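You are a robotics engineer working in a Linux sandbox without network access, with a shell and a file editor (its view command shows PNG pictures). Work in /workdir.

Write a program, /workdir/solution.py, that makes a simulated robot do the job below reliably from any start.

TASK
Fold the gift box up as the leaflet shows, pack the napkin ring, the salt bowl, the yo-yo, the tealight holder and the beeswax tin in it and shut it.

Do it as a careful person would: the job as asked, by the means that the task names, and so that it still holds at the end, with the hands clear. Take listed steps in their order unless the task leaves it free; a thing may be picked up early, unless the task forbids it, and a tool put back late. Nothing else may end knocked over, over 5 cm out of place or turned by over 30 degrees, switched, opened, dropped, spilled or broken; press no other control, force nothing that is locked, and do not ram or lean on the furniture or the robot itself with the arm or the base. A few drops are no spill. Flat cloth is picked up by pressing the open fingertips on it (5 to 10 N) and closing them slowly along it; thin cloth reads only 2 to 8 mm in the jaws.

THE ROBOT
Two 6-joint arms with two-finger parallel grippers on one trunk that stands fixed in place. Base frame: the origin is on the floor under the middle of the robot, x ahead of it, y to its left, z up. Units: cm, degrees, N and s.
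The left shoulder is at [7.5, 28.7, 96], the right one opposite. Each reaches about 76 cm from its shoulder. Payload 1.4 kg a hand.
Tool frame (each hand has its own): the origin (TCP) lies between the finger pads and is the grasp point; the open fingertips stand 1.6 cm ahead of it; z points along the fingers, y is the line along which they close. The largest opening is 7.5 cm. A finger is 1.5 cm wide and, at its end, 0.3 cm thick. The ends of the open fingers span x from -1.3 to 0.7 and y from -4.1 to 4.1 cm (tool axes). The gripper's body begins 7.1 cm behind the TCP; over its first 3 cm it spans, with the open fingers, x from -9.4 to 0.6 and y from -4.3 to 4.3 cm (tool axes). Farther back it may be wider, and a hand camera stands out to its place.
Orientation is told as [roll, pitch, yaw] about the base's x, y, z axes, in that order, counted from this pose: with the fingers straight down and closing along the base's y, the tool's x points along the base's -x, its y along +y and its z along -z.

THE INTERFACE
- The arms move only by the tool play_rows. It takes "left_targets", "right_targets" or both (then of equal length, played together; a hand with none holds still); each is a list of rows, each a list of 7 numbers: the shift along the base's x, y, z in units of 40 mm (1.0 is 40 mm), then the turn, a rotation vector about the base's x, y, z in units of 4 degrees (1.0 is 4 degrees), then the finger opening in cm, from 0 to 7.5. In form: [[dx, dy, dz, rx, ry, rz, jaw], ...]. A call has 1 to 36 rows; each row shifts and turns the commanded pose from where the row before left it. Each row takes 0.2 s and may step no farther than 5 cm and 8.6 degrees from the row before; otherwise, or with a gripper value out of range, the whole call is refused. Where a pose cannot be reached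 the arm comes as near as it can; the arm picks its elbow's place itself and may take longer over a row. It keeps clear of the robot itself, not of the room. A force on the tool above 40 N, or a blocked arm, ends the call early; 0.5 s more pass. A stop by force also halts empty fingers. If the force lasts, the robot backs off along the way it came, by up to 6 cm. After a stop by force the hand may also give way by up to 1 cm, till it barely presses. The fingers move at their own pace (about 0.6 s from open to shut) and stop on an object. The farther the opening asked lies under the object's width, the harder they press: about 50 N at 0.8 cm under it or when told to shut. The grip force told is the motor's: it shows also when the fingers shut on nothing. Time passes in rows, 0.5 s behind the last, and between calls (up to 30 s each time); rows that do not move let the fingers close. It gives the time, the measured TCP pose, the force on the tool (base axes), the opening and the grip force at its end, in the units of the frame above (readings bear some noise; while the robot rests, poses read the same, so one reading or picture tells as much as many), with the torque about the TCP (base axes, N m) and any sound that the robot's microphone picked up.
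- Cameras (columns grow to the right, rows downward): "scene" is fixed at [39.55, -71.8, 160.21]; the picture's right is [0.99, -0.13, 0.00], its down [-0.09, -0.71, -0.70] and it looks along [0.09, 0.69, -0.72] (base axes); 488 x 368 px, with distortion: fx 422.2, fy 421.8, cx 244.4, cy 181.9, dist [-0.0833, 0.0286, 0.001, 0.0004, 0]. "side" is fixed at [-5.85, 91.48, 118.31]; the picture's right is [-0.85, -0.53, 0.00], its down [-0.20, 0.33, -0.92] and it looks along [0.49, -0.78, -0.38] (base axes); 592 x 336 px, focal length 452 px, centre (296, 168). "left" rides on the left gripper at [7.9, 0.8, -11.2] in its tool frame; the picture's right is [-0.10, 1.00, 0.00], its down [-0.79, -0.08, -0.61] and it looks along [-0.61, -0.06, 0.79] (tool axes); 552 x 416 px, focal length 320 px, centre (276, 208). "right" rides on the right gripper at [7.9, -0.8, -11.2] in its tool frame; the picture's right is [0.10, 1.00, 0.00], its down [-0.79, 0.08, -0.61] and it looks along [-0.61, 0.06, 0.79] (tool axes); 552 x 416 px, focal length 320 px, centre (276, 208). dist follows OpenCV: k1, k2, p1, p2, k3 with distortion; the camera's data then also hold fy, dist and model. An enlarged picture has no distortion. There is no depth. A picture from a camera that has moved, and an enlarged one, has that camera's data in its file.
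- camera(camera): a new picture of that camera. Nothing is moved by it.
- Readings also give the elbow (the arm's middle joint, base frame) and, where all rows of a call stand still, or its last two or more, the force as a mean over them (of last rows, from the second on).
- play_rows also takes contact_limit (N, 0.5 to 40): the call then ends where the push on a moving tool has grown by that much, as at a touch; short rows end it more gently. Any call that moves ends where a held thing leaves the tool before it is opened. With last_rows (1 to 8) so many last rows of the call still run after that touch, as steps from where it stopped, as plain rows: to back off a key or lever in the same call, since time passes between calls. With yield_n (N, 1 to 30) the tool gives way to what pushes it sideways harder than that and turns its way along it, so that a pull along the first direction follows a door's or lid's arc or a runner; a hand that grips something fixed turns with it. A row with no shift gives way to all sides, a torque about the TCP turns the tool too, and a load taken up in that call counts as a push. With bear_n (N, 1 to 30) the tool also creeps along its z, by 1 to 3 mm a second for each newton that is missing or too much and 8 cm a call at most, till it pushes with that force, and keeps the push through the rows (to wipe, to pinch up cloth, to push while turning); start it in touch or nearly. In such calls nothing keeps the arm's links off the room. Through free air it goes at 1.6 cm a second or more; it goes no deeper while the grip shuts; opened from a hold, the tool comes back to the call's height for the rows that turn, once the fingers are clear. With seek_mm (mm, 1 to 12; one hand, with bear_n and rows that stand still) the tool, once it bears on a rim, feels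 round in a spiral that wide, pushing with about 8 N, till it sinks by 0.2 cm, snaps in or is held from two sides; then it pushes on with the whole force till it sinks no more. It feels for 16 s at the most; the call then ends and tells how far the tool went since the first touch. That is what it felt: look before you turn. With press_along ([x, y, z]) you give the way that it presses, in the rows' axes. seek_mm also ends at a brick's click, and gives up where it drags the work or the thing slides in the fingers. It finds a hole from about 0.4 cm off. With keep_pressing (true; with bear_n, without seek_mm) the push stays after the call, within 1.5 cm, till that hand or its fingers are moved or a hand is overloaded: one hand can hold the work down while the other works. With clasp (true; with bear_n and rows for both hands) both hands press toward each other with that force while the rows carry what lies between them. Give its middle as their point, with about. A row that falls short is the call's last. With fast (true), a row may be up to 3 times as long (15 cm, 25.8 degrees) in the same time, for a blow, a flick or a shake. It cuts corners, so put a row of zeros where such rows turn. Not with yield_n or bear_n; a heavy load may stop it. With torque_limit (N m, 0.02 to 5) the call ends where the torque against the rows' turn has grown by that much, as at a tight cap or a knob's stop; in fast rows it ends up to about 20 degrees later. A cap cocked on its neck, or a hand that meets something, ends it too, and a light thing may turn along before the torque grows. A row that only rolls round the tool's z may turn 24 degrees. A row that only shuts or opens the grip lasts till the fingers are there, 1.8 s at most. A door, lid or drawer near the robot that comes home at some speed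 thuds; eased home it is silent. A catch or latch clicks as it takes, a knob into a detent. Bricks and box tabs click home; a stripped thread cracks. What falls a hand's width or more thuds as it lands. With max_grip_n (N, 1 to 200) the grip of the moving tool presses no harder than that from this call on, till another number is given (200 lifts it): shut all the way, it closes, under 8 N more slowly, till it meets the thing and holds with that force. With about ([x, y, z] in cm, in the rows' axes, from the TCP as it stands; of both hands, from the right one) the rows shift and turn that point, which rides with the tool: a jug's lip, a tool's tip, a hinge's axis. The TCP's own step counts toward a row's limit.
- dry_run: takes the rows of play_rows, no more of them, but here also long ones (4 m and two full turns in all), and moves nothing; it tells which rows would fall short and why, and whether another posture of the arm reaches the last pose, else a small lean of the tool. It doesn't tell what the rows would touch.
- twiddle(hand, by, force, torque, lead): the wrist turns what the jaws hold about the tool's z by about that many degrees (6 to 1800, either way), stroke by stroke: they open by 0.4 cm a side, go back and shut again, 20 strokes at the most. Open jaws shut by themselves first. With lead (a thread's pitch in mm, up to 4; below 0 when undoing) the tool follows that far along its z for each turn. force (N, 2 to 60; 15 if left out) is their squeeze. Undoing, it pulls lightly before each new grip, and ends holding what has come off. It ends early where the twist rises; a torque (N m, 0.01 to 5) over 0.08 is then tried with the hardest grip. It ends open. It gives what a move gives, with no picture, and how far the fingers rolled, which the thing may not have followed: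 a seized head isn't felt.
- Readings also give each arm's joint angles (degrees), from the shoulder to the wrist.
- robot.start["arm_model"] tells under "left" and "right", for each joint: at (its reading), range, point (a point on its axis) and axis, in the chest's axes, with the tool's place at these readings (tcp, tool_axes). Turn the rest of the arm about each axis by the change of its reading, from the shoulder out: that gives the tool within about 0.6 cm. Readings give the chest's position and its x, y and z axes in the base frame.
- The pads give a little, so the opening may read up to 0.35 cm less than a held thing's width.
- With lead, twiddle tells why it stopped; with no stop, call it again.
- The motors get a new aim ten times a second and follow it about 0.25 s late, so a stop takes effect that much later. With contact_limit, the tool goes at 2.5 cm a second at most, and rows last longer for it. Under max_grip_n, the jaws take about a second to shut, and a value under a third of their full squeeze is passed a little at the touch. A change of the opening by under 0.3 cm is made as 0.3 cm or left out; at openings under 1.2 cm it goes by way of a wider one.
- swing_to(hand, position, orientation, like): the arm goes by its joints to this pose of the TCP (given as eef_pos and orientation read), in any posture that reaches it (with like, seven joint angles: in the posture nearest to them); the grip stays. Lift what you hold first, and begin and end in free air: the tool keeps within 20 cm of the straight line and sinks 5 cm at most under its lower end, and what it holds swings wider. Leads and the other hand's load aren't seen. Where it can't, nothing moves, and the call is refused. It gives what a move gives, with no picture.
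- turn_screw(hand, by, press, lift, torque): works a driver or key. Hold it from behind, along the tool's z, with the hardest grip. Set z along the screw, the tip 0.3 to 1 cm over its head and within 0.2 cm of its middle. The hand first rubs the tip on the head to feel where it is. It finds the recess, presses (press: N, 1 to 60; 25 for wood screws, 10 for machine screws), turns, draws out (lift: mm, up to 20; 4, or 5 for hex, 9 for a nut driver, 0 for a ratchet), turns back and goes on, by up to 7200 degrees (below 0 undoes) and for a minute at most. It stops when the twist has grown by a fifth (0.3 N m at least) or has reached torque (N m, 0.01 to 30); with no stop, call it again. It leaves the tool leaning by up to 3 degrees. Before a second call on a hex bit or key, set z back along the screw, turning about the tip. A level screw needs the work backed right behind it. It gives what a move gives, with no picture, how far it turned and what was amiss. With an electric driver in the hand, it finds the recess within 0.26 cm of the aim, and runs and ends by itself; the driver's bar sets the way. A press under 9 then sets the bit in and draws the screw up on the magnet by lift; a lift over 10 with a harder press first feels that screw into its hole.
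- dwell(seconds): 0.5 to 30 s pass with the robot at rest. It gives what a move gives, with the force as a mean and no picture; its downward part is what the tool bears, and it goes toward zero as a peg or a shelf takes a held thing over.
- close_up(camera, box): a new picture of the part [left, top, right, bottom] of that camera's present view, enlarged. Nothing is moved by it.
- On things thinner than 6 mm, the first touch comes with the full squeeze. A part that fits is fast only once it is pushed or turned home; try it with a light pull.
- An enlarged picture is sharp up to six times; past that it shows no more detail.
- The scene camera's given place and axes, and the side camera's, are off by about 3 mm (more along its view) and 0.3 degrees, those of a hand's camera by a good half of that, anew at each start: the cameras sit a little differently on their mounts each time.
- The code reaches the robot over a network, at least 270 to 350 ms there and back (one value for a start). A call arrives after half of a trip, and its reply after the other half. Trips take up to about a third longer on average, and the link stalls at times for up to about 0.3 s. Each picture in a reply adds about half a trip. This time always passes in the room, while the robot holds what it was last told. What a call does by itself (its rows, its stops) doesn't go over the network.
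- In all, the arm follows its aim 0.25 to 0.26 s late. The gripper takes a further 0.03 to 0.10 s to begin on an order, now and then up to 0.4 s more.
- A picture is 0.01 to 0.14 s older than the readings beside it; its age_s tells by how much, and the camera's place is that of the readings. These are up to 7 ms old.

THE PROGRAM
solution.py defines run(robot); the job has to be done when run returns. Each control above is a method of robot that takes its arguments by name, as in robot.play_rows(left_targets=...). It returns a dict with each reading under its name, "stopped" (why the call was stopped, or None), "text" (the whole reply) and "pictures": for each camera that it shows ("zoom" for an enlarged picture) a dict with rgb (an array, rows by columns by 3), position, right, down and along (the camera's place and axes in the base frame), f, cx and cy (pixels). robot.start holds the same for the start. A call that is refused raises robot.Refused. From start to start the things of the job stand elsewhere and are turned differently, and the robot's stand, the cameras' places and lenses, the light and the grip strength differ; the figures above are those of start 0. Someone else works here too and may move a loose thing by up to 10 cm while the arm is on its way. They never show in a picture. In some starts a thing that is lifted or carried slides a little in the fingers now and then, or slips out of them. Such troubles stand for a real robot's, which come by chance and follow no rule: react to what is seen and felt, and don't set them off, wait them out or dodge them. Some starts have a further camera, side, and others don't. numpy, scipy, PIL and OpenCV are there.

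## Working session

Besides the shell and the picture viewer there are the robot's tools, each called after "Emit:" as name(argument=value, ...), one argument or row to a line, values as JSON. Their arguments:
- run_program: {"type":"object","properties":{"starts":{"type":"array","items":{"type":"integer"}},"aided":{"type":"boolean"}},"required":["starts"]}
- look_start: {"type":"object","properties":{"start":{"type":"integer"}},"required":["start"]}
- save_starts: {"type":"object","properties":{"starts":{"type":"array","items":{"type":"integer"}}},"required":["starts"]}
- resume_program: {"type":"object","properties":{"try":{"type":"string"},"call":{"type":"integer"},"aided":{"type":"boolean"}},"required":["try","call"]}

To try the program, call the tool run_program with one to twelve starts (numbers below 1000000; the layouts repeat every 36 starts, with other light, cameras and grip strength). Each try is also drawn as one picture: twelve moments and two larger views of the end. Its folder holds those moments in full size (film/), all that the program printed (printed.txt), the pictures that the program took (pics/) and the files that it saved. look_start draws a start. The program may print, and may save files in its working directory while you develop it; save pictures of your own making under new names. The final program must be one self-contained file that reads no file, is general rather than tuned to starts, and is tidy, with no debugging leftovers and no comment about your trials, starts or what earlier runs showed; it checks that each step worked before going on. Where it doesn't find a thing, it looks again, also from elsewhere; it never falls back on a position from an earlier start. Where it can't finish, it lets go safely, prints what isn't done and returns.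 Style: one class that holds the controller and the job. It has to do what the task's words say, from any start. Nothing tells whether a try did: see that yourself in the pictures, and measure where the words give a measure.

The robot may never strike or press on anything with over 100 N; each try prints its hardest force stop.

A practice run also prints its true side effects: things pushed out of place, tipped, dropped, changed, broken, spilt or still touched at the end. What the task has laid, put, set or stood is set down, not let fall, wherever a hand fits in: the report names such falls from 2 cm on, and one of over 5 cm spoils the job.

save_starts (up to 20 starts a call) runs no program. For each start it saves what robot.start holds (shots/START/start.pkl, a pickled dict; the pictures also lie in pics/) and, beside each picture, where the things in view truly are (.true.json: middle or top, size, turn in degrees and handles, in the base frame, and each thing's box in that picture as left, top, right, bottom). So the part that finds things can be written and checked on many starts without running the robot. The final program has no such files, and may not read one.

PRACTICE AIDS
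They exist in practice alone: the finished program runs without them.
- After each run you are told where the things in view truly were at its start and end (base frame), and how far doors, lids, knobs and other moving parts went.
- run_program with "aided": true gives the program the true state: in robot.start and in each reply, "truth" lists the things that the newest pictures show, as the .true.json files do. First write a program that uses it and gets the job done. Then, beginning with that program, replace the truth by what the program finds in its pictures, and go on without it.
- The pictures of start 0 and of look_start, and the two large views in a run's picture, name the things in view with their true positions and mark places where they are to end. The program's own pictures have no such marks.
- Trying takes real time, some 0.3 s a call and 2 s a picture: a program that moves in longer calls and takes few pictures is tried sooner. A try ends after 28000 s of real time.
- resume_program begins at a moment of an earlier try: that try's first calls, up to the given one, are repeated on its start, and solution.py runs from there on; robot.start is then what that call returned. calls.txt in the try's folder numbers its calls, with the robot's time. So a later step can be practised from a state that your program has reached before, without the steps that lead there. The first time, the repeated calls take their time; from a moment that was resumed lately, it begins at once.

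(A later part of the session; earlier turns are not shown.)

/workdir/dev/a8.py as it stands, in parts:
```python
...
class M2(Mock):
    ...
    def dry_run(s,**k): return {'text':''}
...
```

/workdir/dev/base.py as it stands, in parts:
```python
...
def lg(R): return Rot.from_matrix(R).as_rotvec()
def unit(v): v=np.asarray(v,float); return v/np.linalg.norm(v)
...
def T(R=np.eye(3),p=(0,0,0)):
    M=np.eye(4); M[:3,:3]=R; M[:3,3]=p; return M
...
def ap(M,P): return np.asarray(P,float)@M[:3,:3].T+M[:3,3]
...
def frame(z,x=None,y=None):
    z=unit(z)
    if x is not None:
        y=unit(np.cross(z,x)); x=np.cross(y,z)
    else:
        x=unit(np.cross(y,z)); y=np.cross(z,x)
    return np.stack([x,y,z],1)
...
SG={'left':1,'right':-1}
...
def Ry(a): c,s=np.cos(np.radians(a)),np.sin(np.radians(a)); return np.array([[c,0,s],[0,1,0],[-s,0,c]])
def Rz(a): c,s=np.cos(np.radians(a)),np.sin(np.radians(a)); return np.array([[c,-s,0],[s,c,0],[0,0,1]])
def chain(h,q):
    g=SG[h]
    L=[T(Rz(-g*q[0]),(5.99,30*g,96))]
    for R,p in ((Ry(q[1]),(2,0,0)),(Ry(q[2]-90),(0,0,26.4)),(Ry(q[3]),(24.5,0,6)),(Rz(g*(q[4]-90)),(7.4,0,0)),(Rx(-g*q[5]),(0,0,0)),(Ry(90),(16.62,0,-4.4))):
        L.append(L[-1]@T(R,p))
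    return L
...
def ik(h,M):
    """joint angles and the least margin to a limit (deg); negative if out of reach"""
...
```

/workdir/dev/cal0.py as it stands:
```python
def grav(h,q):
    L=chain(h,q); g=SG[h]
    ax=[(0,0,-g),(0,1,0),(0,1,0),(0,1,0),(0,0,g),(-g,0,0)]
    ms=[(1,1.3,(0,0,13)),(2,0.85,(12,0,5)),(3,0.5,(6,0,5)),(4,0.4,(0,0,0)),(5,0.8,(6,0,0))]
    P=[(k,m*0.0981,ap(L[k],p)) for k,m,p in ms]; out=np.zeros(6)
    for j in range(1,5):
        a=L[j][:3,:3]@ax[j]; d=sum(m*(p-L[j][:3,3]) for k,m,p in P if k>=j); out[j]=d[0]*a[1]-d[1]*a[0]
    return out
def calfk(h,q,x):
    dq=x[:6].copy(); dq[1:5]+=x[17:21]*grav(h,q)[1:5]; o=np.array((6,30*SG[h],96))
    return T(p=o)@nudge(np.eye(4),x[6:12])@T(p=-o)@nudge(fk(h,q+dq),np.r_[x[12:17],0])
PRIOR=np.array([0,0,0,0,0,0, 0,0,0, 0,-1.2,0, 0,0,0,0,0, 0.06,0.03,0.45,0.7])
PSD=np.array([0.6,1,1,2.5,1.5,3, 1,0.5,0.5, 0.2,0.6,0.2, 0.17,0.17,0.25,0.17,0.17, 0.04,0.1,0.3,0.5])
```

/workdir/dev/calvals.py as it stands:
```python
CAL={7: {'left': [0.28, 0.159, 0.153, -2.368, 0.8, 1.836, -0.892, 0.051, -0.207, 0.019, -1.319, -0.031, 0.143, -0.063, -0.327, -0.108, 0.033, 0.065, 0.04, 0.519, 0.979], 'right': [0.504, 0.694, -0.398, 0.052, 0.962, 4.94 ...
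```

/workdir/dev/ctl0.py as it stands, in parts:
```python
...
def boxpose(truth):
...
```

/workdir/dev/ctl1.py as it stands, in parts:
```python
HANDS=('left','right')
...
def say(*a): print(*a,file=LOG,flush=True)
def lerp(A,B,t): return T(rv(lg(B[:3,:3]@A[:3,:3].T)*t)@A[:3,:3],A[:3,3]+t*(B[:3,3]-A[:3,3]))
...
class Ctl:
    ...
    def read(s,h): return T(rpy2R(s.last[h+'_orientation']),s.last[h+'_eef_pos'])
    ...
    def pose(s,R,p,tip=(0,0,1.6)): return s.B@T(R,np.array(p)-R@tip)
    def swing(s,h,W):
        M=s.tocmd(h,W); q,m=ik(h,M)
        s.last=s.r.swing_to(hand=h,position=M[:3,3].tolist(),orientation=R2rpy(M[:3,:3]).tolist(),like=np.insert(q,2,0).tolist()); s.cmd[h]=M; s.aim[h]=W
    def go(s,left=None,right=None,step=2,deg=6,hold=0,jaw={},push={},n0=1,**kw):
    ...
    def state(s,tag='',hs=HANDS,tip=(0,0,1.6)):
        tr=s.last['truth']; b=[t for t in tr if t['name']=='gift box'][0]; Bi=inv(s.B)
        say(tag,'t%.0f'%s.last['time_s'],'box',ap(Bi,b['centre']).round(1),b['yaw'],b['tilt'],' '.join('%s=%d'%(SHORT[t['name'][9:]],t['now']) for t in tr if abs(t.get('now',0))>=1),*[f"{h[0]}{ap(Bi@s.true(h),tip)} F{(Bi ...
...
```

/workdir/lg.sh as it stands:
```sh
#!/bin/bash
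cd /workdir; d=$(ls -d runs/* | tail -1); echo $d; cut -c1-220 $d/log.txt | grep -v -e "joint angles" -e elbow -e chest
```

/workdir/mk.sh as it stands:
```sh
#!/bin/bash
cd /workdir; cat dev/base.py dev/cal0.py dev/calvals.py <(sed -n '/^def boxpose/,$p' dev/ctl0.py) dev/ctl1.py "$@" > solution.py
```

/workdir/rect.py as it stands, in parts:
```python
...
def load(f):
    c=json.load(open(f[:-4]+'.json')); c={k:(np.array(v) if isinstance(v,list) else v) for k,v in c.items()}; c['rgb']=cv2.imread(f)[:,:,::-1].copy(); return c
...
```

```bash
cd /workdir && ./lg.sh
```

```text
runs/030_start7
closed 16 ang 0.1 [-0.   0.   0.1] 0 w 6.08 15.6 roll -2.3 [-8.06  5.14  0.2 ] [-14.14   5.15  -0.05] [-1.14  0.38 21.1 ]
  rolled ang 9.3 [-0.   0.   0.1] 0 w 6.05 13.6 roll 4.9 [-7.98  5.13  0.21] [-14.     5.13   0.72] [-2.35  0.36 20.7 ]
  rolled ang 20.1 [-0.   0.   0.1] 0 w 5.86 10.1 roll 13.5 [-8.01  5.05  0.25] [-13.71   5.05   1.62] [-2.14 -0.16 19.4 ]
  rolled ang 8.2 [ 0.  -0.   0.1] 0 w 3.89 0.1 roll 21.0 [-8.36  4.93  0.28] [-11.99   4.96   1.67] [-0.07 -0.41 18.7 ]
free ang 8.2 [ 0.6 -0.   0.2] 0 w 7.48 0.1 roll -0.1 [-7.16  5.05  1.93] [-14.64   5.06   1.92] [ 0.26 -0.66 -2.  ]
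later 8.2
closed 10 ang 8.6 [0.1 0.  0.1] 0 w 5.86 9.4 roll -2.3 [-8.18  5.16  0.17] [-14.04   5.18  -0.06] [ 0.41 -1.05 17.8 ]
  rolled ang 20.3 [ 0.3 -0.   0.1] 0 w 5.08 5.5 roll 8.7 [-8.59  5.01  0.27] [-13.61   5.04   1.04] [ 1.73 -0.54 14.4 ]
  rolled ang 30.2 [ 0.5 -0.   0.1] 0 w 4.56 12.2 roll 20.2 [-8.69  5.    0.29] [-12.97   5.02   1.87] [-3.38  1.26 12.7 ]
  rolled ang 42.1 [ 0.5 -0.   0.1] 0 w 4.54 10.4 roll 31.7 [-8.51  4.96  0.23] [-12.37   4.98   2.62] [-5.38  1.91 15.2 ]
free ang 16.2 [1.3 0.  0.2] 0 w 7.45 0.0 roll -0.2 [-7.15  5.02  1.93] [-14.6    5.03   1.9 ] [-0.48  1.41 -0.4 ]
later 16.2
closed 10 ang 16.6 [0.  0.  0.1] 0 w 5.86 9.5 roll -2.2 [-8.09  5.08  0.2 ] [-13.95   5.08  -0.03] [-0.75 -0.43 16.8 ]
  rolled ang 27.1 [ 0.4 -0.1  0.1] 0 w 4.7 1.7 roll 8.9 [-8.65  4.9   0.27] [-13.3    4.92   1.  ] [-2.42  1.43 13.6 ]
  rolled ang 39.1 [ 0.5 -0.   0.1] 0 w 4.43 10.7 roll 20.7 [-8.64  4.86  0.28] [-12.79   4.87   1.85] [-2.78  0.17 14.9 ]
  rolled ang 50.2 [ 0.5 -0.   0.1] 0 w 4.4 10.8 roll 31.6 [-8.47  4.84  0.27] [-12.21   4.86   2.57] [-5.    2.28 15.5 ]
free ang 20.9 [1.4 0.1 0.2] 0 w 7.51 0.0 roll 0.0 [-7.09  4.95  1.97] [-14.6    4.95   1.97] [-1.1   0.72 -0.7 ]
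later 20.9
closed 10 ang 22.5 [ 0.2 -0.1  0.1] 0 w 4.4 11.2 roll 2.7 [-9.18  4.94  0.25] [-13.58   4.95   0.46] [-1.95 -0.63 17.8 ]
  rolled ang 32.3 [ 0.2 -0.1  0.1] 0 w 4.37 11.2 roll 12.1 [-9.08  4.91  0.28] [-13.35   4.92   1.2 ] [-2.11  0.22 15.8 ]
  rolled ang 41.9 [ 0.2 -0.1  0.1] 0 w 4.37 10.9 roll 21.5 [-8.91  4.9   0.28] [-12.97   4.91   1.88] [-3.44  1.84 13.6 ]
  rolled ang 51.3 [ 0.2 -0.1  0.1] 0 w 4.37 10.1 roll 30.7 [-8.75  4.86  0.25] [-12.51   4.88   2.48] [-3.47  1.08 15.1 ]
free ang 22.7 [0.7 0.  0.2] 0 w 7.51 0.0 roll 0.0 [-7.85  4.94  1.94] [-15.36   4.94   1.95] [ 1.02 -1.36 -1.1 ]
later 22.7
closed 10 ang 23.8 [ 0.3 -0.   0.1] 0 w 4.37 7.1 roll 2.7 [-9.14  4.96  0.24] [-13.5    4.97   0.44] [-0.07 -1.07 16.2 ]
  rolled ang 33.3 [ 0.3 -0.   0.1] 0 w 4.37 7.0 roll 11.9 [-9.01  4.93  0.28] [-13.29   4.94   1.18] [-2.12  0.9  14.5 ]
  rolled ang 43.0 [ 0.3 -0.   0.1] 0 w 4.37 7.3 roll 21.5 [-8.88  4.89  0.26] [-12.95   4.9    1.86] [-3.05  2.9  15.4 ]
  rolled ang 52.2 [ 0.3 -0.   0.1] 0 w 4.37 6.9 roll 30.4 [-8.69  4.88  0.24] [-12.47   4.9    2.45] [-2.66  1.16 14.2 ]
free ang 24.1 [0.4 0.  0.2] 0 w 7.51 0.1 roll 0.4 [-8.1   4.9   1.77] [-15.61   4.89   1.83] [-0.36  0.17 -0.2 ]
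later 24.1
closed 10 ang 25.7 [ 0.2 -0.1  0.1] 0 w 4.29 6.8 roll 2.8 [-9.27  4.99  0.28] [-13.56   5.01   0.49] [-0.87 -1.14 18.2 ]
  rolled ang 35.4 [ 0.2 -0.1  0.1] 0 w 4.29 6.2 roll 12.2 [-9.13  4.95  0.3 ] [-13.33   4.97   1.21] [-2.59  1.77 14.6 ]
  rolled ang 45.2 [ 0.2 -0.1  0.1] 0 w 4.29 6.9 roll 21.7 [-8.97  4.9   0.33] [-12.96   4.93   1.91] [ 0.11 -2.82 14.7 ]
  rolled ang 54.4 [ 0.2 -0.1  0.1] 0 w 4.29 6.4 roll 30.9 [-8.81  4.89  0.27] [-12.49   4.92   2.47] [-3.01  2.52 14.9 ]
free ang 25.7 [ 0.3 -0.   0.2] 0 w 7.51 0.1 roll 0.2 [-7.99  4.93  2.  ] [-15.5    4.92   2.03] [-0.48  1.33 -1.2 ]
later 25.7
closed 10 ang 27.9 [ 0.1 -0.1  0.1] 0 w 4.13 9.9 roll 3.1 [-9.43  5.23  0.36] [-13.55   5.23   0.58] [-1.33 -1.7  18.3 ]
  rolled ang 38.1 [ 0.1 -0.1  0.1] 0 w 4.13 9.7 roll 13.0 [-9.26  5.2   0.38] [-13.28   5.2    1.3 ] [-2.35  2.07 15.6 ]
  rolled ang 47.4 [ 0.1 -0.1  0.1] 0 w 4.13 9.9 roll 21.8 [-9.07  5.16  0.37] [-12.9    5.17   1.9 ] [-3.72  2.92 16.  ]
  rolled ang 56.9 [ 0.1 -0.1  0.1] 0 w 4.13 9.6 roll 31.1 [-8.88  5.15  0.34] [-12.42   5.16   2.47] [-1.91  1.1  15.2 ]
free ang 27.4 [ 0.2 -0.1  0.2] 0 w 7.45 0.0 roll 0.2 [-8.03  4.99  1.98] [-15.48   4.96   2.01] [-1.11 -0.26 -0.8 ]
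later 27.4
```

```bash
cd /workdir && cat > dev/e15.py <<'E'
def run(robot):
    s=Ctl(robot,CAL[7])
    def RP(lean): return Rz(25)@Ry(-lean)@frame((0,0,-1),x=(0,-1,0))   # tool y = -box x : finger +y is outer/lower
    tip=s.tip['right']=(0,0,1.55); s.tip['left']=(0,0,1.75)
    P=lambda lean,x,z,y=-4: s.pose(RP(lean),(x,y,z),tip)
    def ang(): return [t['now'] for t in s.last['truth'] if t['name']=='gift box left side'][0]
    st=lambda t: s.state(t+' %.1f'%ang(),('right',),tip)
    Rh=frame((0.1,-0.15,-1),x=(-0.3,1,0))
    s.go(left=T(p=(0,0,6))@s.aim['left'])
    s.swing('left',s.pose(Rh,(3,-1,5))); s.swing('right',P(45,-16,8))
    s.go(left=s.pose(Rh,(3,-2,1.5)),right=P(45,-15,1),jaw={'left':1,'right':0}); s.go(left=s.pose(Rh,(3,-2,0.1)),step=0.5); s.go(left=s.pose(Rh,(3,-2,0.3)),push={'left':(0,0,-18)})
    a0=15
    for a in (45,70,90,105,120,135,150,170):
        r=3.5
        arc=lambda a: P(45 if a<120 else 25,-9.15-r*np.cos(np.radians(a))-0.2*np.sin(np.radians(a)),r*np.sin(np.radians(a))+0.1)
        for b in np.linspace(a0,a,5): s.go(right=arc(b),step=0.7,push={'right':Ry(b)@(0,0,3 if b>a0 else 0)})
        s.last=robot.dwell(seconds=1)
        st('bend %d'%a); say('          ',s.B[:3,:3].T@s.last['right_mean force'])
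        a0=max(a*0.4-10,12)
        s.go(right=[arc(b) for b in np.linspace(a,a0,3)],step=0.7,hold=2,push={'right':(0,0,0)}); st('   free'); s.B=boxpose(s.last['truth'])
    s.last=robot.dwell(seconds=30); st('later')
E
./mk.sh dev/e15.py && python3 mock.py 7
```

```text
LIMIT left [48.34 27.74 60.85 91.33 89.79 48.04] -3.328535211453044
    try: runpy.run_path('/workdir/solution.py')['run'](m); print('mock ok',m.n,'calls')
         ~~~~~~~~~~~~~~~~~~~~~~~~~~~~~~~~~~~~~~~~~~~~~^^^
  File "/workdir/solution.py", line 160, in run
    s.go(left=T(p=(0,0,6))@s.aim['left'])
    ~~~~^^^^^^^^^^^^^^^^^^^^^^^^^^^^^^^^^
  File "/workdir/solution.py", line 128, in go
    if m<0: say('LIMIT',h,q,m); raise RuntimeError('limit')
                                ^^^^^^^^^^^^^^^^^^^^^^^^^^^
RuntimeError: limit
```

Emit:
resume_program(
  try="030_start7",
  call=132,
  aided=true,
)

```text
start 7: the program ran to its end; ended at 397 s after 63 calls; force stops 0; side effects: gift box is still touched; gift box left side is still touched; picture: runs/031_start7/film.png
truly, at the start (base frame, cm): gift box middle [42.7, 7.7, 74.1], turned 23.0 degrees; napkin ring middle [27.1, -15.5, 75.2], turned 51.0 degrees; gift box inside top [42.7, 7.9, 74.3], turned 23.0 degrees; salt bowl middle [35.4, -21.7, 75.2], turned -157.0 degrees; yo-yo middle [56.1, -23.1, 75.2], turned 11.0 degrees; tealight holder middle [25.9, -23.5, 75.2], turned -94.0 degrees; beeswax tin middle [42.2, -41.3, 75.0], turned 75.0 degrees; gift box left side middle [32.1, 3.1, 74.1], turned to 0.0 degrees (shut 90.0, open 0.0); gift box left front ear middle [37.0, -8.1, 74.1], turned to -0.0 degrees (shut 90.0, open 0.0); gift box left back ear middle [27.3, 14.2, 74.1], turned to 0.0 degrees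 (shut 90.0, open 0.0); gift box front wall middle [47.6, -3.4, 74.1], turned to -0.0 degrees (shut 90.0, open 0.0); gift box back wall middle [37.9, 18.8, 74.1], turned to -0.0 degrees (shut 90.0, open 0.0); gift box wall top middle [48.7, -6.0, 74.1], turned to -0.0 degrees (shut 90.0, open 0.0); gift box inner wall middle [49.8, -8.5, 74.1], turned to 0.0 degrees (shut 90.0, open 0.0); gift box left lid wing middle [23.5, 25.6, 74.1], turned to 0.0 degrees (shut 90.0, open 0.0); gift box right side middle [53.4, 12.3, 74.1], turned to 0.0 degrees (shut 90.0, open 0.0)
truly, at the end (base frame, cm): gift box middle [47.5, 10.1, 74.1], turned 24.0 degrees; napkin ring middle [27.1, -15.5, 75.2], turned 51.0 degrees; gift box inside top [47.5, 10.2, 74.3], turned 24.0 degrees; salt bowl middle [35.4, -21.7, 75.2], turned -157.0 degrees; yo-yo middle [56.1, -23.1, 75.2], turned 11.0 degrees; tealight holder middle [25.9, -23.5, 75.2], turned -94.0 degrees; beeswax tin middle [42.2, -41.3, 75.0], turned 75.0 degrees; gift box left side middle [37.9, 5.8, 76.2], turned to 55.9 degrees (shut 90.0, open 0.0); gift box left front ear middle [42.9, -5.4, 76.2], turned to -0.0 degrees (shut 90.0, open 0.0); gift box right side middle [58.2, 14.8, 74.2], turned to 0.0 degrees (shut 90.0, open 0.0); gift box front wall middle [52.4, -1.0, 74.2], turned to 0.0 degrees (shut 90.0, open 0.0); gift box wall top middle [53.6, -3.6, 74.2], turned to -0.0 degrees (shut 90.0, open 0.0); gift box right front ear middle [63.1, 3.6, 74.2], turned to 0.3 degrees (shut 90.0, open 0.0); gift box back wall middle [42.6, 21.2, 74.1], turned to 0.0 degrees (shut 90.0, open 0.0); gift box inner wall middle [54.7, -6.1, 74.2], turned to -0.0 degrees (shut 90.0, open 0.0); gift box left back ear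 middle [33.0, 16.9, 76.2], turned to 0.0 degrees (shut 90.0, open 0.0)
truly, parts that move: gift box left side turns from 90 (shut) to 0 (open) degrees: 0 at the start, 0 to 90.2 on the way, 55.9 at the end; gift box left front ear turns from 90 (shut) to 0 (open) degrees: -0 at the start, -0 to -0 on the way, -0 at the end; gift box left back ear turns from 90 (shut) to 0 (open) degrees: 0 at the start, 0 to 0 on the way, 0 at the end; gift box front wall turns from 90 (shut) to 0 (open) degrees: -0 at the start, -0 to 0.1 on the way, 0 at the end; gift box back wall turns from 90 (shut) to 0 (open) degrees: -0 at the start, -0 to 0.1 on the way, 0 at the end; gift box wall top turns from 90 (shut) to 0 (open) degrees: -0 at the start, -0 to -0 on the way, -0 at the end; gift box inner wall turns from 90 (shut) to 0 (open) degrees: 0 at the start, 0 to 0 on the way, -0 at the end; gift box left lid wing turns from 90 (shut) to 0 (open) degrees: 0 at the start, 0 to 0 on the way, 0 at the end
```

```bash
cd /workdir && ./lg.sh
```

```text
runs/031_start7
bend 45 48.7 t282 box [0.2 0.1 0.1] 24.0 0 LS=48 r[-11.71  -4.07   2.5 ] F[-2.6  0.2 -2.9]
           [-1.94  0.17 -3.54]
   free 28.3 t285 box [0.2 0.1 0.1] 24.0 0 LS=28 r[-12.79  -3.9    0.62] F[-0.1  0.5  0.1]
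bend 70 58.4 t293 box [-0.  -0.   0.1] 24.0 0 LS=58 r[-11.09  -4.36   2.64] F[-5.  -0.4 -1.5]
           [-5.   -0.09 -1.44]
   free 32.0 t295 box [-0.  -0.   0.1] 24.0 0 LS=32 r[-12.8   -4.09   1.01] F[-0.3 -1.   1.2]
bend 90 61.0 t303 box [-0.  -0.   0.1] 24.0 0 LS=61 r[-10.74  -4.31   2.3 ] F[-6.3 -0.6  0.6]
           [-6.6  -0.37  1.04]
   free 34.6 t306 box [-0.  -0.   0.1] 24.0 0 LS=34 r[-12.74  -4.11   1.28] F[-0.4 -0.6  0.5]
bend 105 64.0 t314 box [ 0.1 -0.1  0.1] 24.0 0 LS=64 r[-10.34  -4.34   1.76] F[-6.8 -0.4  1.8]
           [-6.37  0.35  1.5 ]
   free 37.8 t317 box [ 0.1 -0.1  0.1] 24.0 0 LS=37 r[-12.57  -4.23   1.49] F[-0.6 -1.1 -1.3]
bend 120 83.5 t325 box [0.1 0.1 0.1] 24.0 0 LS=83 r[-9.84 -4.66  1.69] F[-6.2 -1.2  0.2]
           [-6.   -0.19  1.27]
   free 45.5 t328 box [0.1 0.1 0.1] 24.0 0 LS=45 r[-12.17  -4.1    1.94] F[ 0.3 -0.8  0.2]
bend 135 86.7 t337 box [0.  0.  0.1] 24.0 0 LS=86 r[-9.7  -4.65  0.76] F[-6.6  0.1  1.8]
           [-5.85 -0.16  1.42]
   free 48.5 t340 box [0.  0.  0.1] 24.0 0 LS=48 r[-12.03  -3.95   2.25] F[ 0.5  0.7 -1. ]
bend 150 89.2 t350 box [0.  0.  0.1] 24.0 0 LS=89 r[-9.65 -4.35  0.13] F[-8.6  0.3  5.8]
           [-8.11  0.11  5.7 ]
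   free 52.7 t353 box [0.  0.  0.1] 24.0 0 LS=52 r[-11.77  -4.19   2.48] F[ 0.3  0.3 -1.5]
bend 170 90.2 t362 box [0.  0.  0.1] 24.0 0 LS=90 r[-9.66 -4.53  0.03] F[-12.1  -1.   11.2]
           [-10.98  -0.94  12.13]
   free 56.4 t366 box [0.  0.  0.1] 24.0 0 LS=56 r[-11.48  -4.13   2.58] F[-0.4 -0.5 -1.4]
later 55.9 t396 box [-0.   0.   0.1] 24.0 0 LS=55 r[-11.55  -4.1    2.6 ] F[ 0.5  0.7 -1.2]
```

```bash
cd /workdir && python3 - <<'E'
p='/workdir/dev/e15.py'; t=open(p).read()
t=t[:t.index("    a0=15")]+"""    a0=15
    for a,hold in ((90,1),(90,10),(90,30),(90,30),(120,1),(140,1),(160,1),(160,20)):
        r=3.8
        arc=lambda a: P(np.interp(a,[30,90],[45,15]),-9.15-r*np.cos(np.radians(a))-0.5*np.sin(np.radians(a)),r*np.sin(np.radians(a))-0.2*np.cos(np.radians(a)))
        rest=ang()
        for b in np.linspace(a0,a,4): s.go(right=arc(b),step=0.9,push={'right':Ry(b)@(0,0,np.clip((b-rest)*0.18,0,5.5))})
        s.last=robot.dwell(seconds=hold)
        st('bend %d %d'%(a,hold)); say('          ',s.B[:3,:3].T@s.last['right_mean force'])
        a0=rest-5
        s.go(right=arc(ang()-20),push={'right':(0,0,0)})
        s.go(right=[arc(b) for b in np.linspace(ang(),a0,3)],step=0.7,hold=2); st('   free'); s.B=boxpose(s.last['truth'])
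    s.last=robot.dwell(seconds=30); st('later')
"""
open(p,'w').write(t)
E
./mk.sh dev/e15.py
```

```text
(no output)
```

Emit:
resume_program(
  try="030_start7",
  call=132,
  aided=true,
)

```text
start 7: the program ran to its end; ended at 474 s after 63 calls; force stops 0; side effects: gift box is still touched; picture: runs/032_start7/film.png
truly, at the start (base frame, cm): gift box middle [42.7, 7.7, 74.1], turned 23.0 degrees; napkin ring middle [27.1, -15.5, 75.2], turned 51.0 degrees; gift box inside top [42.7, 7.9, 74.3], turned 23.0 degrees; salt bowl middle [35.4, -21.7, 75.2], turned -157.0 degrees; yo-yo middle [56.1, -23.1, 75.2], turned 11.0 degrees; tealight holder middle [25.9, -23.5, 75.2], turned -94.0 degrees; beeswax tin middle [42.2, -41.3, 75.0], turned 75.0 degrees; gift box left side middle [32.1, 3.1, 74.1], turned to 0.0 degrees (shut 90.0, open 0.0); gift box left front ear middle [37.0, -8.1, 74.1], turned to -0.0 degrees (shut 90.0, open 0.0); gift box left back ear middle [27.3, 14.2, 74.1], turned to 0.0 degrees (shut 90.0, open 0.0); gift box front wall middle [47.6, -3.4, 74.1], turned to -0.0 degrees (shut 90.0, open 0.0); gift box back wall middle [37.9, 18.8, 74.1], turned to -0.0 degrees (shut 90.0, open 0.0); gift box wall top middle [48.7, -6.0, 74.1], turned to -0.0 degrees (shut 90.0, open 0.0); gift box inner wall middle [49.8, -8.5, 74.1], turned to 0.0 degrees (shut 90.0, open 0.0); gift box left lid wing middle [23.5, 25.6, 74.1], turned to 0.0 degrees (shut 90.0, open 0.0); gift box right side middle [53.4, 12.3, 74.1], turned to 0.0 degrees (shut 90.0, open 0.0)
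truly, at the end (base frame, cm): gift box middle [47.5, 10.0, 74.1], turned 24.0 degrees; napkin ring middle [27.1, -15.5, 75.2], turned 51.0 degrees; gift box inside top [47.4, 10.2, 74.3], turned 24.0 degrees; salt bowl middle [35.4, -21.7, 75.2], turned -157.0 degrees; yo-yo middle [56.1, -23.1, 75.2], turned 11.0 degrees; tealight holder middle [25.9, -23.5, 75.2], turned -94.0 degrees; beeswax tin middle [42.2, -41.3, 75.0], turned 75.0 degrees; gift box left side middle [37.6, 5.6, 76.0], turned to 47.4 degrees (shut 90.0, open 0.0); gift box left front ear middle [42.5, -5.6, 76.0], turned to -0.0 degrees (shut 90.0, open 0.0); gift box right side middle [58.1, 14.7, 74.2], turned to 0.0 degrees (shut 90.0, open 0.0); gift box front wall middle [52.4, -1.1, 74.2], turned to 0.1 degrees (shut 90.0, open 0.0); gift box wall top middle [53.5, -3.6, 74.2], turned to -0.0 degrees (shut 90.0, open 0.0); gift box right front ear middle [63.0, 3.5, 74.2], turned to 0.1 degrees (shut 90.0, open 0.0); gift box back wall middle [42.5, 21.1, 74.1], turned to 0.0 degrees (shut 90.0, open 0.0); gift box inner wall middle [54.6, -6.1, 74.2], turned to -0.0 degrees (shut 90.0, open 0.0); gift box left back ear middle [32.7, 16.7, 76.0], turned to 0.0 degrees (shut 90.0, open 0.0)
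truly, parts that move: gift box left side turns from 90 (shut) to 0 (open) degrees: 0 at the start, 0 to 103 on the way, 47.4 at the end; gift box left front ear turns from 90 (shut) to 0 (open) degrees: -0 at the start, -0 to -0 on the way, -0 at the end; gift box left back ear turns from 90 (shut) to 0 (open) degrees: 0 at the start, 0 to 0 on the way, 0 at the end; gift box front wall turns from 90 (shut) to 0 (open) degrees: -0 at the start, -0 to 0.1 on the way, 0.1 at the end; gift box back wall turns from 90 (shut) to 0 (open) degrees: -0 at the start, -0 to -0 on the way, 0 at the end; gift box wall top turns from 90 (shut) to 0 (open) degrees: -0 at the start, -0 to -0 on the way, -0 at the end; gift box inner wall turns from 90 (shut) to 0 (open) degrees: 0 at the start, 0 to 0 on the way, -0 at the end; gift box left lid wing turns from 90 (shut) to 0 (open) degrees: 0 at the start, 0 to 0 on the way, 0 at the end
```

```bash
cd /workdir && ./lg.sh
```

```text
runs/032_start7
bend 90 1 85.5 t279 box [0.2 0.1 0.1] 24.0 0 LS=85 r[-9.8  -4.32  3.73] F[-6.6 -1.5 -0.1]
           [-6.47 -1.19 -0.43]
   free 45.1 t282 box [0.2 0.1 0.1] 24.0 0 LS=45 r[-13.02  -4.08   1.15] F[0.7 0.  0.6]
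bend 90 10 92.1 t298 box [0.1 0.  0.1] 24.0 0 LS=92 r[-9.53 -4.18  3.74] F[-5.2 -0.3 -1.9]
           [-5.55 -0.31 -0.89]
   free 53.3 t302 box [0.1 0.  0.1] 24.0 0 LS=53 r[-12.72  -4.05   2.26] F[ 0.5 -0.2  0.6]
bend 90 30 98.0 t337 box [0.  0.  0.1] 24.0 0 LS=98 r[-9.1  -4.02  4.05] F[-4.7  1.  -0.9]
           [-4.61  0.13 -0.79]
   free 57.1 t341 box [0.  0.  0.1] 24.0 0 LS=57 r[-12.4   -4.04   2.77] F[-0.  -0.3  0.2]
bend 90 30 99.2 t377 box [0.  0.  0.1] 24.0 0 LS=99 r[-9.02 -4.15  4.05] F[-5.  -0.3 -1.4]
           [-4.8  -0.13 -0.77]
   free 57.8 t380 box [0.  0.  0.1] 24.0 0 LS=57 r[-12.2   -4.05   2.83] F[ 1.3 -0.2  0.5]
bend 120 1 103.0 t387 box [-0.   0.   0.1] 24.0 0 LS=103 r[-8.87 -4.27  3.8 ] F[-5.6 -0.1 -0.1]
           [-5.3  -0.03 -0.49]
   free 59.6 t390 box [-0.   0.   0.1] 24.0 0 LS=59 r[-12.26  -3.87   4.51] F[0.5 0.1 0.2]
bend 140 1 59.6 t397 box [-0.   0.   0.1] 24.0 0 LS=59 r[-6.1  -3.94  3.87] F[-1.5  0.   0.5]
           [-0.99 -0.42  0.39]
   free 48.2 t401 box [ 0.1 -0.   0.1] 24.0 0 LS=48 r[-12.23  -3.75   4.62] F[-0.4 -0.5 -0.6]
bend 160 1 48.2 t409 box [ 0.  -0.   0.1] 24.0 0 LS=48 r[-7.04 -4.35  1.58] F[-1.2 -0.2  0.4]
           [-1.41 -0.22  0.35]
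   free 47.4 t413 box [ 0.  -0.   0.1] 24.0 0 LS=47 r[-12.7   -3.89   4.13] F[ 0.7  0.1 -0.4]
bend 160 20 47.4 t440 box [ 0.  -0.   0.1] 24.0 0 LS=47 r[-6.95 -4.23  1.55] F[-0.6 -0.5  0.6]
           [-0.71 -0.14  0.19]
   free 47.4 t443 box [ 0.  -0.   0.1] 24.0 0 LS=47 r[-12.82  -3.91   4.  ] F[0.8 0.6 0.6]
later 47.4 t474 box [ 0.  -0.   0.1] 24.0 0 LS=47 r[-12.85  -3.97   3.96] F[ 0.5  0.3 -1.2]
```

```bash
cd /workdir
python3 - <<'E'
p='/workdir/dev/e15.py'; t=open(p).read()
t=t[:t.index("    a0=15")]+"""    r=3.3
    arc=lambda a: P(np.interp(a,[30,90,150],[45,15,5]),-9.15-r*np.cos(np.radians(a))-0.5*np.sin(np.radians(a)),r*np.sin(np.radians(a))-0.2*np.cos(np.radians(a)))
    for b in range(15,181,11):
        s.go(right=arc(b),step=0.9,push={'right':Ry(b)@(0,0,np.clip((b-20)*0.075,0,10))})
        if b>75: st('bend %d'%b)
    s.last=robot.dwell(seconds=10); st('held')
    a=ang()
    for b in np.linspace(a,50,6): s.go(right=arc(b),push={'right':Ry(b)@(0,0,max(0,(b-0.6*a)*0.14))})
    st('free')
    s.last=robot.dwell(seconds=30); st('later')
"""
open(p,'w').write(t)
E
./mk.sh dev/e15.py
```

```text
(no output)
```

Emit:
resume_program(
  try="030_start7",
  call=132,
  aided=true,
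)

```text
start 7: the program ran to its end; ended at 338 s after 30 calls; force stops 0; side effects: gift box is still touched; picture: runs/033_start7/film.png
truly, at the start (base frame, cm): gift box middle [42.7, 7.7, 74.1], turned 23.0 degrees; napkin ring middle [27.1, -15.5, 75.2], turned 51.0 degrees; gift box inside top [42.7, 7.9, 74.3], turned 23.0 degrees; salt bowl middle [35.4, -21.7, 75.2], turned -157.0 degrees; yo-yo middle [56.1, -23.1, 75.2], turned 11.0 degrees; tealight holder middle [25.9, -23.5, 75.2], turned -94.0 degrees; beeswax tin middle [42.2, -41.3, 75.0], turned 75.0 degrees; gift box left side middle [32.1, 3.1, 74.1], turned to 0.0 degrees (shut 90.0, open 0.0); gift box left front ear middle [37.0, -8.1, 74.1], turned to -0.0 degrees (shut 90.0, open 0.0); gift box left back ear middle [27.3, 14.2, 74.1], turned to 0.0 degrees (shut 90.0, open 0.0); gift box front wall middle [47.6, -3.4, 74.1], turned to -0.0 degrees (shut 90.0, open 0.0); gift box back wall middle [37.9, 18.8, 74.1], turned to -0.0 degrees (shut 90.0, open 0.0); gift box wall top middle [48.7, -6.0, 74.1], turned to -0.0 degrees (shut 90.0, open 0.0); gift box inner wall middle [49.8, -8.5, 74.1], turned to 0.0 degrees (shut 90.0, open 0.0); gift box left lid wing middle [23.5, 25.6, 74.1], turned to 0.0 degrees (shut 90.0, open 0.0); gift box right side middle [53.4, 12.3, 74.1], turned to 0.0 degrees (shut 90.0, open 0.0)
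truly, at the end (base frame, cm): gift box middle [47.4, 10.0, 74.1], turned 24.0 degrees; napkin ring middle [27.1, -15.5, 75.2], turned 51.0 degrees; gift box inside top [47.3, 10.1, 74.3], turned 24.0 degrees; salt bowl middle [35.4, -21.7, 75.2], turned -157.0 degrees; yo-yo middle [56.1, -23.1, 75.2], turned 11.0 degrees; tealight holder middle [25.9, -23.5, 75.2], turned -94.0 degrees; beeswax tin middle [42.2, -41.3, 75.0], turned 75.0 degrees; gift box left side middle [37.5, 5.6, 76.0], turned to 49.2 degrees (shut 90.0, open 0.0); gift box right side middle [58.0, 14.7, 74.2], turned to 0.0 degrees (shut 90.0, open 0.0); gift box front wall middle [52.3, -1.1, 74.2], turned to 0.1 degrees (shut 90.0, open 0.0); gift box left front ear middle [42.5, -5.6, 76.0], turned to -0.0 degrees (shut 90.0, open 0.0); gift box wall top middle [53.4, -3.7, 74.2], turned to -0.0 degrees (shut 90.0, open 0.0); gift box right front ear middle [62.9, 3.5, 74.2], turned to 0.1 degrees (shut 90.0, open 0.0); gift box back wall middle [42.5, 21.0, 74.1], turned to 0.0 degrees (shut 90.0, open 0.0); gift box inner wall middle [54.5, -6.2, 74.2], turned to 0.0 degrees (shut 90.0, open 0.0); gift box right back ear middle [53.1, 25.7, 74.2], turned to 0.0 degrees (shut 90.0, open 0.0)
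truly, parts that move: gift box left side turns from 90 (shut) to 0 (open) degrees: 0 at the start, 0 to 89.2 on the way, 49.2 at the end; gift box left front ear turns from 90 (shut) to 0 (open) degrees: -0 at the start, -0 to -0 on the way, -0 at the end; gift box left back ear turns from 90 (shut) to 0 (open) degrees: 0 at the start, 0 to 0 on the way, 0 at the end; gift box front wall turns from 90 (shut) to 0 (open) degrees: -0 at the start, -0 to 0.1 on the way, 0.1 at the end; gift box back wall turns from 90 (shut) to 0 (open) degrees: -0 at the start, -0 to -0 on the way, 0 at the end; gift box wall top turns from 90 (shut) to 0 (open) degrees: -0 at the start, -0 to -0 on the way, -0 at the end; gift box inner wall turns from 90 (shut) to 0 (open) degrees: 0 at the start, 0 to 0 on the way, 0 at the end; gift box left lid wing turns from 90 (shut) to 0 (open) degrees: 0 at the start, 0 to 0 on the way, 0 at the end
```

```bash
cd /workdir && ./lg.sh
```

```text
runs/033_start7
bend 81 79.9 t280 box [0.2 0.  0.1] 24.0 0 LS=79 r[-10.1   -4.52   3.13] F[-6.3 -1.5 -1.5]
bend 92 86.1 t280 box [0.2 0.  0.1] 24.0 0 LS=86 r[-9.72 -4.53  3.19] F[-7.4 -1.3 -0.7]
bend 103 86.1 t282 box [0.2 0.  0.1] 24.0 0 LS=86 r[-9.7  -4.53  3.22] F[-5.8  0.  -0.1]
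bend 114 86.2 t283 box [0.2 0.1 0.1] 24.0 0 LS=86 r[-9.69 -4.53  3.22] F[-6.5 -0.3 -0.5]
bend 125 86.2 t284 box [0.2 0.1 0.1] 24.0 0 LS=86 r[-9.69 -4.53  3.22] F[-6.1  0.4 -0.5]
bend 136 86.2 t285 box [0.2 0.1 0.1] 24.0 0 LS=86 r[-9.69 -4.53  3.22] F[-6.8  0.1 -0.7]
bend 147 89.2 t286 box [0.2 0.1 0.1] 24.0 0 LS=89 r[-9.55 -4.49  3.21] F[-4.9  0.1  2.2]
bend 158 86.8 t287 box [0.2 0.1 0.1] 24.0 0 LS=86 r[-9.75 -4.45  2.6 ] F[-4.6 -1.   1.9]
bend 169 85.9 t288 box [0.2 0.1 0.1] 24.0 0 LS=85 r[-9.96 -4.29  2.09] F[-2.5 -0.4  2.7]
bend 180 77.3 t289 box [0.2 0.1 0.1] 24.0 0 LS=77 r[-11.    -4.33   1.07] F[-2.3  0.1  3.6]
held 77.0 t300 box [0.2 0.1 0.1] 24.0 0 LS=77 r[-11.01  -4.34   1.07] F[-2.4 -0.1  3.5]
free 49.2 t307 box [0.2 0.1 0.1] 24.0 0 LS=49 r[-12.27  -3.46   7.21] F[ 0.7 -0.3  1.1]
later 49.2 t337 box [0.2 0.1 0.1] 24.0 0 LS=49 r[-12.31  -3.48   7.16] F[1.6 0.1 1.1]
```

```bash
cd /workdir && cat > dev/col0.py <<'E'
# capsules: link index, point a, point b, radius
CAPS0=[(1,(0,0,0),(0,0,26.4),4.5),(2,(0,0,6),(24.5,0,6),4.0),(3,(0,0,0),(7.4,0,4),4.0),(6,(-4.4,0,-17),(-4.4,0,-11),4.0),
 (6,(-1,-3.5,-8.5),(-1,3.5,-8.5),2.5),(6,(-7.8,-3.5,-8.5),(-7.8,3.5,-8.5),2.5),(6,(0,0,-13),(7.9,0,-12),2.0),(6,(0,3.7,1),(-1,3.7,-7),1.2),(6,(0,-3.7,1),(-1,-3.7,-7),1.2)]
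def segd(a,b,c,d):
    u=b-a;v=d-c;w=a-c; A=(u*u).sum(-1)+1e-9;B=(u*v).sum(-1);C=(v*v).sum(-1)+1e-9;D=(u*w).sum(-1);E=(v*w).sum(-1)
    t=np.clip((B*E-C*D)/(A*C-B*B+1e-9),0,1); r=np.clip((B*t+E)/C,0,1); t=np.clip((B*r-D)/A,0,1)
    return np.linalg.norm(w+t[...,None]*u-r[...,None]*v,axis=-1)
def caps(h,q,C=CAPS0):
    L=chain(h,q); return np.array([ap(L[k],a) for k,a,b,r in C]),np.array([ap(L[k],b) for k,a,b,r in C]),np.array([c[3] for c in C])
def gap(ql,qr):
    a,b,r=caps('left',ql); c,d,t=caps('right',qr)
    return (segd(a[:,None],b[:,None],c[None],d[None])-r[:,None]-t[None]).min()
def bodygap(h,q):
    a,b,r=caps(h,q); P=a[2:,None]+np.linspace(0,1,7)[None,:,None]*(b-a)[2:,None]
    return (np.linalg.norm(np.maximum(abs(P-(2,0,86))-(12,45,3),0),axis=-1)-r[2:,None]).min()
E
cat > dev/e16.py <<'E'
def run(robot):
    s=Ctl(robot,CAL[7]); L=[]; rng=np.random.default_rng(1); s.B=T(p=(38,0,74))
    R={h:frame((0.3,-g*0.2,-1),x=(-1,0,0)) for h,g in SG.items()}
    for h in HANDS: s.swing(h,s.pose(R[h],(2,25*SG[h],14)))
    for jaw in (7.5,0):
      s.go(**s.aim,jaw={h:jaw for h in HANDS},hold=3); n=0
      while n<400:
        body=n%4==0; G={}
        for h,g in SG.items():
            z=unit(np.r_[rng.normal(0,0.6,2)+(0.2,-0.3*g),-1])
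            G[h]=T(frame(z,x=Rz(rng.uniform(-120,120))@(-1,g*0.7,0)),rng.uniform((5,-12*g,75),(20,45*g,88)) if body and g>0 else (rng.uniform((5,-45,75),(20,12,88)) if body else rng.uniform((25,-15,75),(55,15,95))))
        if body: h0=HANDS[n//4%2]; G[HANDS[1-n//4%2]]=s.cmd[HANDS[1-n//4%2]]
        at=lambda t: {h:lerp(s.cmd[h],G[h],t) for h in HANDS}
        t0=None; t1=None
        for t in np.linspace(0,1.2,25):
            Q={h:ik(h,M) for h,M in at(t).items()}
            if min(m for q,m in Q.values())<3: break
            d=bodygap(h0,Q[h0][0]) if body else gap(Q['left'][0],Q['right'][0])
            if d>6: t0=t
            if d<-2.4: t1=t; break
        if t0 is None or t1 is None: continue
        ts=np.r_[np.linspace(0,t0,7),np.linspace(t0,t1,31)[1:]]; Ms=[at(t) for t in ts]
        rows={h+'_targets':[[*((b[h][:3,3]-a[h][:3,3])/4),*(np.degrees(lg(b[h][:3,:3]@a[h][:3,:3].T))/4),jaw] for a,b in zip(Ms,Ms[1:])] for h in HANDS}
        try: r=robot.dry_run(**{k:np.array(v).tolist() for k,v in rows.items()})
        except robot.Refused as e: say(e); n+=10; continue
        L.append(dict(M=Ms[1:],text=r['text'],jaw=jaw,body=body)); n+=1
    pickle.dump(L,open('log.pkl','wb')); say(list(r))
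E
./mk.sh dev/col0.py dev/e16.py
```

```text
(no output)
```

Emit:
run_program(
  starts=[7],
  aided=true,
)

```text
start 7: the program ran to its end; ended at 307 s after 804 calls; force stops 0; side effects: none; picture: runs/034_start7/film.png
truly, at the start (base frame, cm): gift box middle [42.7, 7.7, 74.1], turned 23.0 degrees; napkin ring middle [27.1, -15.5, 75.2], turned 51.0 degrees; gift box inside top [42.7, 7.9, 74.3], turned 23.0 degrees; salt bowl middle [35.4, -21.7, 75.2], turned -157.0 degrees; yo-yo middle [56.1, -23.1, 75.2], turned 11.0 degrees; tealight holder middle [25.9, -23.5, 75.2], turned -94.0 degrees; beeswax tin middle [42.2, -41.3, 75.0], turned 75.0 degrees; gift box left side middle [32.1, 3.1, 74.1], turned to 0.0 degrees (shut 90.0, open 0.0); gift box left front ear middle [37.0, -8.1, 74.1], turned to -0.0 degrees (shut 90.0, open 0.0); gift box left back ear middle [27.3, 14.2, 74.1], turned to 0.0 degrees (shut 90.0, open 0.0); gift box front wall middle [47.6, -3.4, 74.1], turned to -0.0 degrees (shut 90.0, open 0.0); gift box back wall middle [37.9, 18.8, 74.1], turned to -0.0 degrees (shut 90.0, open 0.0); gift box wall top middle [48.7, -6.0, 74.1], turned to -0.0 degrees (shut 90.0, open 0.0); gift box inner wall middle [49.8, -8.5, 74.1], turned to 0.0 degrees (shut 90.0, open 0.0); gift box left lid wing middle [23.5, 25.6, 74.1], turned to 0.0 degrees (shut 90.0, open 0.0); gift box right side middle [53.4, 12.3, 74.1], turned to 0.0 degrees (shut 90.0, open 0.0)
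truly, at the end (base frame, cm): gift box middle [42.7, 7.7, 74.1], turned 23.0 degrees; napkin ring middle [27.1, -15.5, 75.2], turned 51.0 degrees; gift box inside top [42.7, 7.9, 74.3], turned 23.0 degrees; salt bowl middle [35.4, -21.7, 75.2], turned -157.0 degrees; yo-yo middle [56.1, -23.1, 75.2], turned 11.0 degrees; tealight holder middle [25.9, -23.5, 75.2], turned -94.0 degrees; beeswax tin middle [42.2, -41.3, 75.0], turned 75.0 degrees; gift box back wall middle [37.9, 18.8, 74.1], turned to -0.0 degrees (shut 90.0, open 0.0); gift box lid middle [33.3, 29.5, 74.1], turned to 0.0 degrees (shut 90.0, open 0.0); gift box right back ear middle [48.6, 23.4, 74.1], turned to 0.0 degrees (shut 90.0, open 0.0); gift box right lid wing middle [43.0, 34.0, 74.1], turned to 0.0 degrees (shut 90.0, open 0.0); gift box left lid wing middle [23.5, 25.6, 74.1], turned to 0.0 degrees (shut 90.0, open 0.0); gift box left back ear middle [27.3, 14.2, 74.1], turned to 0.0 degrees (shut 90.0, open 0.0); gift box left front ear middle [37.0, -8.1, 74.1], turned to -0.0 degrees (shut 90.0, open 0.0); gift box lid flap middle [28.9, 39.7, 74.1], turned to 0.0 degrees (shut 90.0, open 0.0); gift box right side middle [53.4, 12.3, 74.1], turned to 0.0 degrees (shut 90.0, open 0.0)
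truly, parts that move: gift box left side turns from 90 (shut) to 0 (open) degrees: 0 at the start, 0 to 0 on the way, 0 at the end; gift box left front ear turns from 90 (shut) to 0 (open) degrees: -0 at the start, -0 to -0 on the way, -0 at the end; gift box left back ear turns from 90 (shut) to 0 (open) degrees: 0 at the start, 0 to 0 on the way, 0 at the end; gift box front wall turns from 90 (shut) to 0 (open) degrees: -0 at the start, -0 to -0 on the way, -0 at the end; gift box back wall turns from 90 (shut) to 0 (open) degrees: -0 at the start, -0 to -0 on the way, -0 at the end; gift box wall top turns from 90 (shut) to 0 (open) degrees: -0 at the start, -0 to -0 on the way, -0 at the end; gift box inner wall turns from 90 (shut) to 0 (open) degrees: 0 at the start, 0 to 0 on the way, 0 at the end; gift box left lid wing turns from 90 (shut) to 0 (open) degrees: 0 at the start, 0 to 0 on the way, 0 at the end
```

```bash
cd /workdir && ./lg.sh | tail -3; python3 - <<'E'
import pickle,glob,re,collections
L=pickle.load(open(sorted(glob.glob('/workdir/runs/*'))[-1]+'/log.pkl','rb'))
print(collections.Counter((e['body'],tuple(re.findall(r'\(row \d+: ([^;]*)',e['text']))) for e in L))
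E
```

```text
runs/034_start7
['stopped', 'text', 'every row is in reach', 'truth', 'pictures']
Counter({(False, ()): 555, (True, ("the arm would meet the robot's body",)): 200, (False, ('the arm would meet the other arm',)): 41, (False, ("the arm would meet the robot's body",)): 3, (False, ('the arm would meet the other arm', 'the arm would meet the other arm')): 1})
```

```bash
cd /workdir && cp runs/034_start7/log.pkl dev/dry1.pkl && python3 - <<'E'
exec(open('/workdir/dev/base.py').read()); exec(open('/workdir/dev/col0.py').read())
import re
L=pickle.load(open('/workdir/dev/dry1.pkl','rb'))
R={h:frame((0.3,-g*0.2,-1),x=(-1,0,0)) for h,g in SG.items()}
Q0={h:ik(h,T(R[h],np.array((40,25*SG[h],88))-R[h]@(0,0,1.6)))[0] for h in SG}
A=[];Bd=[]
for e in L:
    m=re.search(r'(left|right) hand would fall short: row (\d+)',e['text'])
    if not m: continue
    h=m[1]; k=int(m[2])-1; Q={g:ik(g,e['M'][k][g])[0] for g in SG}
    if 'other' in e['text']: A.append((k,gap(Q['left'],Q['right']),gap(*[Q[g] if g==h else Q0[g] for g in SG])))
    else: Bd.append((k,bodygap(h,Q[h])))
print(np.array(A).T); print(np.percentile(np.array(Bd),[0,10,50,90,100],axis=0))
E
```

```text
[[27.   19.   24.   24.   30.   31.   21.   35.   13.   32.   29.   26.   21.   26.   22.   31.   30.   26.   23.   27.   26.   25.   26.   26.   19.   22.   25.   23.   32.   29.   30.   32.
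  33.   22.   20.   29.   23.   29.   26.   23.   23.   29.  ]
 [ 0.13 -0.19  0.86 -2.28 -1.51 -1.22  0.66 -2.96  3.   -3.64 -1.79 -1.23  1.22  0.36 -0.48 -0.79 -1.9  -0.64 -0.26 -1.29  0.56 -0.72  0.26  1.86  1.62 -0.58  0.02  0.16 -2.35 -1.36 -2.41 -1.92
  -1.11  0.08  0.03 -1.82  0.36 -0.74 -1.43 -2.83 -1.18 -1.71]
 [12.21 13.54  9.77 16.57  1.88 10.73 13.73  4.68 13.93 10.93  7.16  8.55 20.15 10.1  12.71  2.99 21.32 15.23 17.84 16.59  9.14 11.89 12.94 17.51 12.08 17.67 20.96 15.42 10.38 14.15  6.4   8.87
   3.89  9.33 19.72 15.84  5.51 13.31 13.14 10.03  8.19  6.89]]
[[ 5.   -2.5 ]
 [15.   -2.  ]
 [24.   -0.23]
 [29.    2.33]
 [35.    6.78]]
```

```bash
cd /workdir && python3 - <<'E'
import re,pickle,collections
L=pickle.load(open('/workdir/dev/dry1.pkl','rb'))
for k,v in collections.Counter(re.sub(r'(-?[\d.]+(, )?)+','N',e['text']) for e in L if not e['body']).most_common(6): print(v,k[:300])
print([e['text'] for e in L[1:4]])
E
```

```text
555 every row is in reach
26 right hand would fall short: row N (row N: the arm would meet the other arm; short by N cm and N degrees; another posture of the arm reaches the last pose)
14 left hand would fall short: row N (row N: the arm would meet the other arm; short by N cm and N degrees; another posture of the arm reaches the last pose)
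1 left hand would fall short: row N (row N: the arm would meet the robot's body; short by N cm and N degrees; no clear posture reaches the last pose from here; it does with the tool turned by [N] degrees about the base axes)
1 right hand would fall short: row N (row N: the arm would meet the robot's body; short by N cm and N degrees; no clear posture reaches the last pose from here; it does with the tool turned by [N] degrees about the base axes)
1 right hand would fall short: row N (row N: the arm would meet the robot's body; short by N cm and N degrees; no clear posture reaches the last pose from here)
['every row is in reach', 'every row is in reach', 'every row is in reach']
```

```bash
cd /workdir && python3 - <<'E'
exec(open('/workdir/dev/base.py').read()); exec(open('/workdir/dev/col0.py').read())
import re,collections
L=pickle.load(open('/workdir/dev/dry1.pkl','rb'))
def G(M):
    a,b,r=caps('left',ik('left',M['left'])[0]); c,d,t=caps('right',ik('right',M['right'])[0])
    return segd(a[:,None],b[:,None],c[None],d[None])-r[:,None]-t[None]
free=np.full((9,9),99.); hits=[]
for e in L:
    if e['body']: continue
    m=re.search(r'(left|right) hand would fall short: row (\d+)',e['text'])
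    if not m: free=np.minimum(free,G(e['M'][-1]))
    elif 'other' in e['text']:
        g=G(e['M'][int(m[2])-1]); hits.append((m[1][0],*map(int,np.unravel_index(g.argmin(),g.shape))))
print(free.round(1)); print(collections.Counter(hits))
E
```

```text
[[13.8 -1.  -4.2 -1.   4.8  2.1  2.2  6.8  8.8]
 [-2.5 -3.4 -3.8 -1.7 -2.1 -4.1 -2.6 -1.1  0.2]
 [-5.2 -4.2 -7.  -5.  -4.  -5.8 -4.7 -3.8 -4.6]
 [-2.2 -3.  -4.8 -3.1 -3.6 -5.2 -5.  -3.7 -2.3]
 [ 3.2 -1.2 -4.1 -4.1 -4.6 -4.  -4.3 -3.6 -2.6]
 [-3.3 -4.2 -4.9 -5.5 -4.9 -4.6 -4.4 -3.7 -3.4]
 [ 3.8 -3.8 -5.4 -5.7 -4.  -4.3 -3.5 -3.  -3.1]
 [ 4.9  1.  -2.2 -2.7 -3.3 -3.5 -3.1 -2.3 -2.2]
 [ 5.5 -0.1 -3.9 -3.8 -3.5 -3.7 -2.9 -2.1 -2.1]]
Counter({('r', 4, 4): 3, ('l', 4, 7): 3, ('l', 5, 5): 2, ('r', 5, 7): 2, ('r', 5, 2): 2, ('l', 2, 2): 2, ('r', 5, 3): 2, ('r', 3, 5): 2, ('r', 2, 5): 2, ('r', 2, 2): 1, ('r', 7, 6): 1, ('l', 8, 7): 1, ('r', 6, 5): 1, ('l', 5, 3): 1, ('r', 7, 5): 1, ('l', 2, 5): 1, ('r', 6, 2): 1, ('r', 0, 2): 1, ('r', 7, 7): 1, ('r', 4, 7): 1, ('r', 5, 8): 1, ('r', 1, 5): 1, ('l', 4, 6): 1, ('r', 2, 7): 1, ('l', 2, 0): 1, ('l', 4, 5): 1, ('l', 5, 2): 1, ('r', 5, 5): 1, ('r', 7, 2): 1, ('l', 6, 8): 1, ('r', 4, 8): 1})
```

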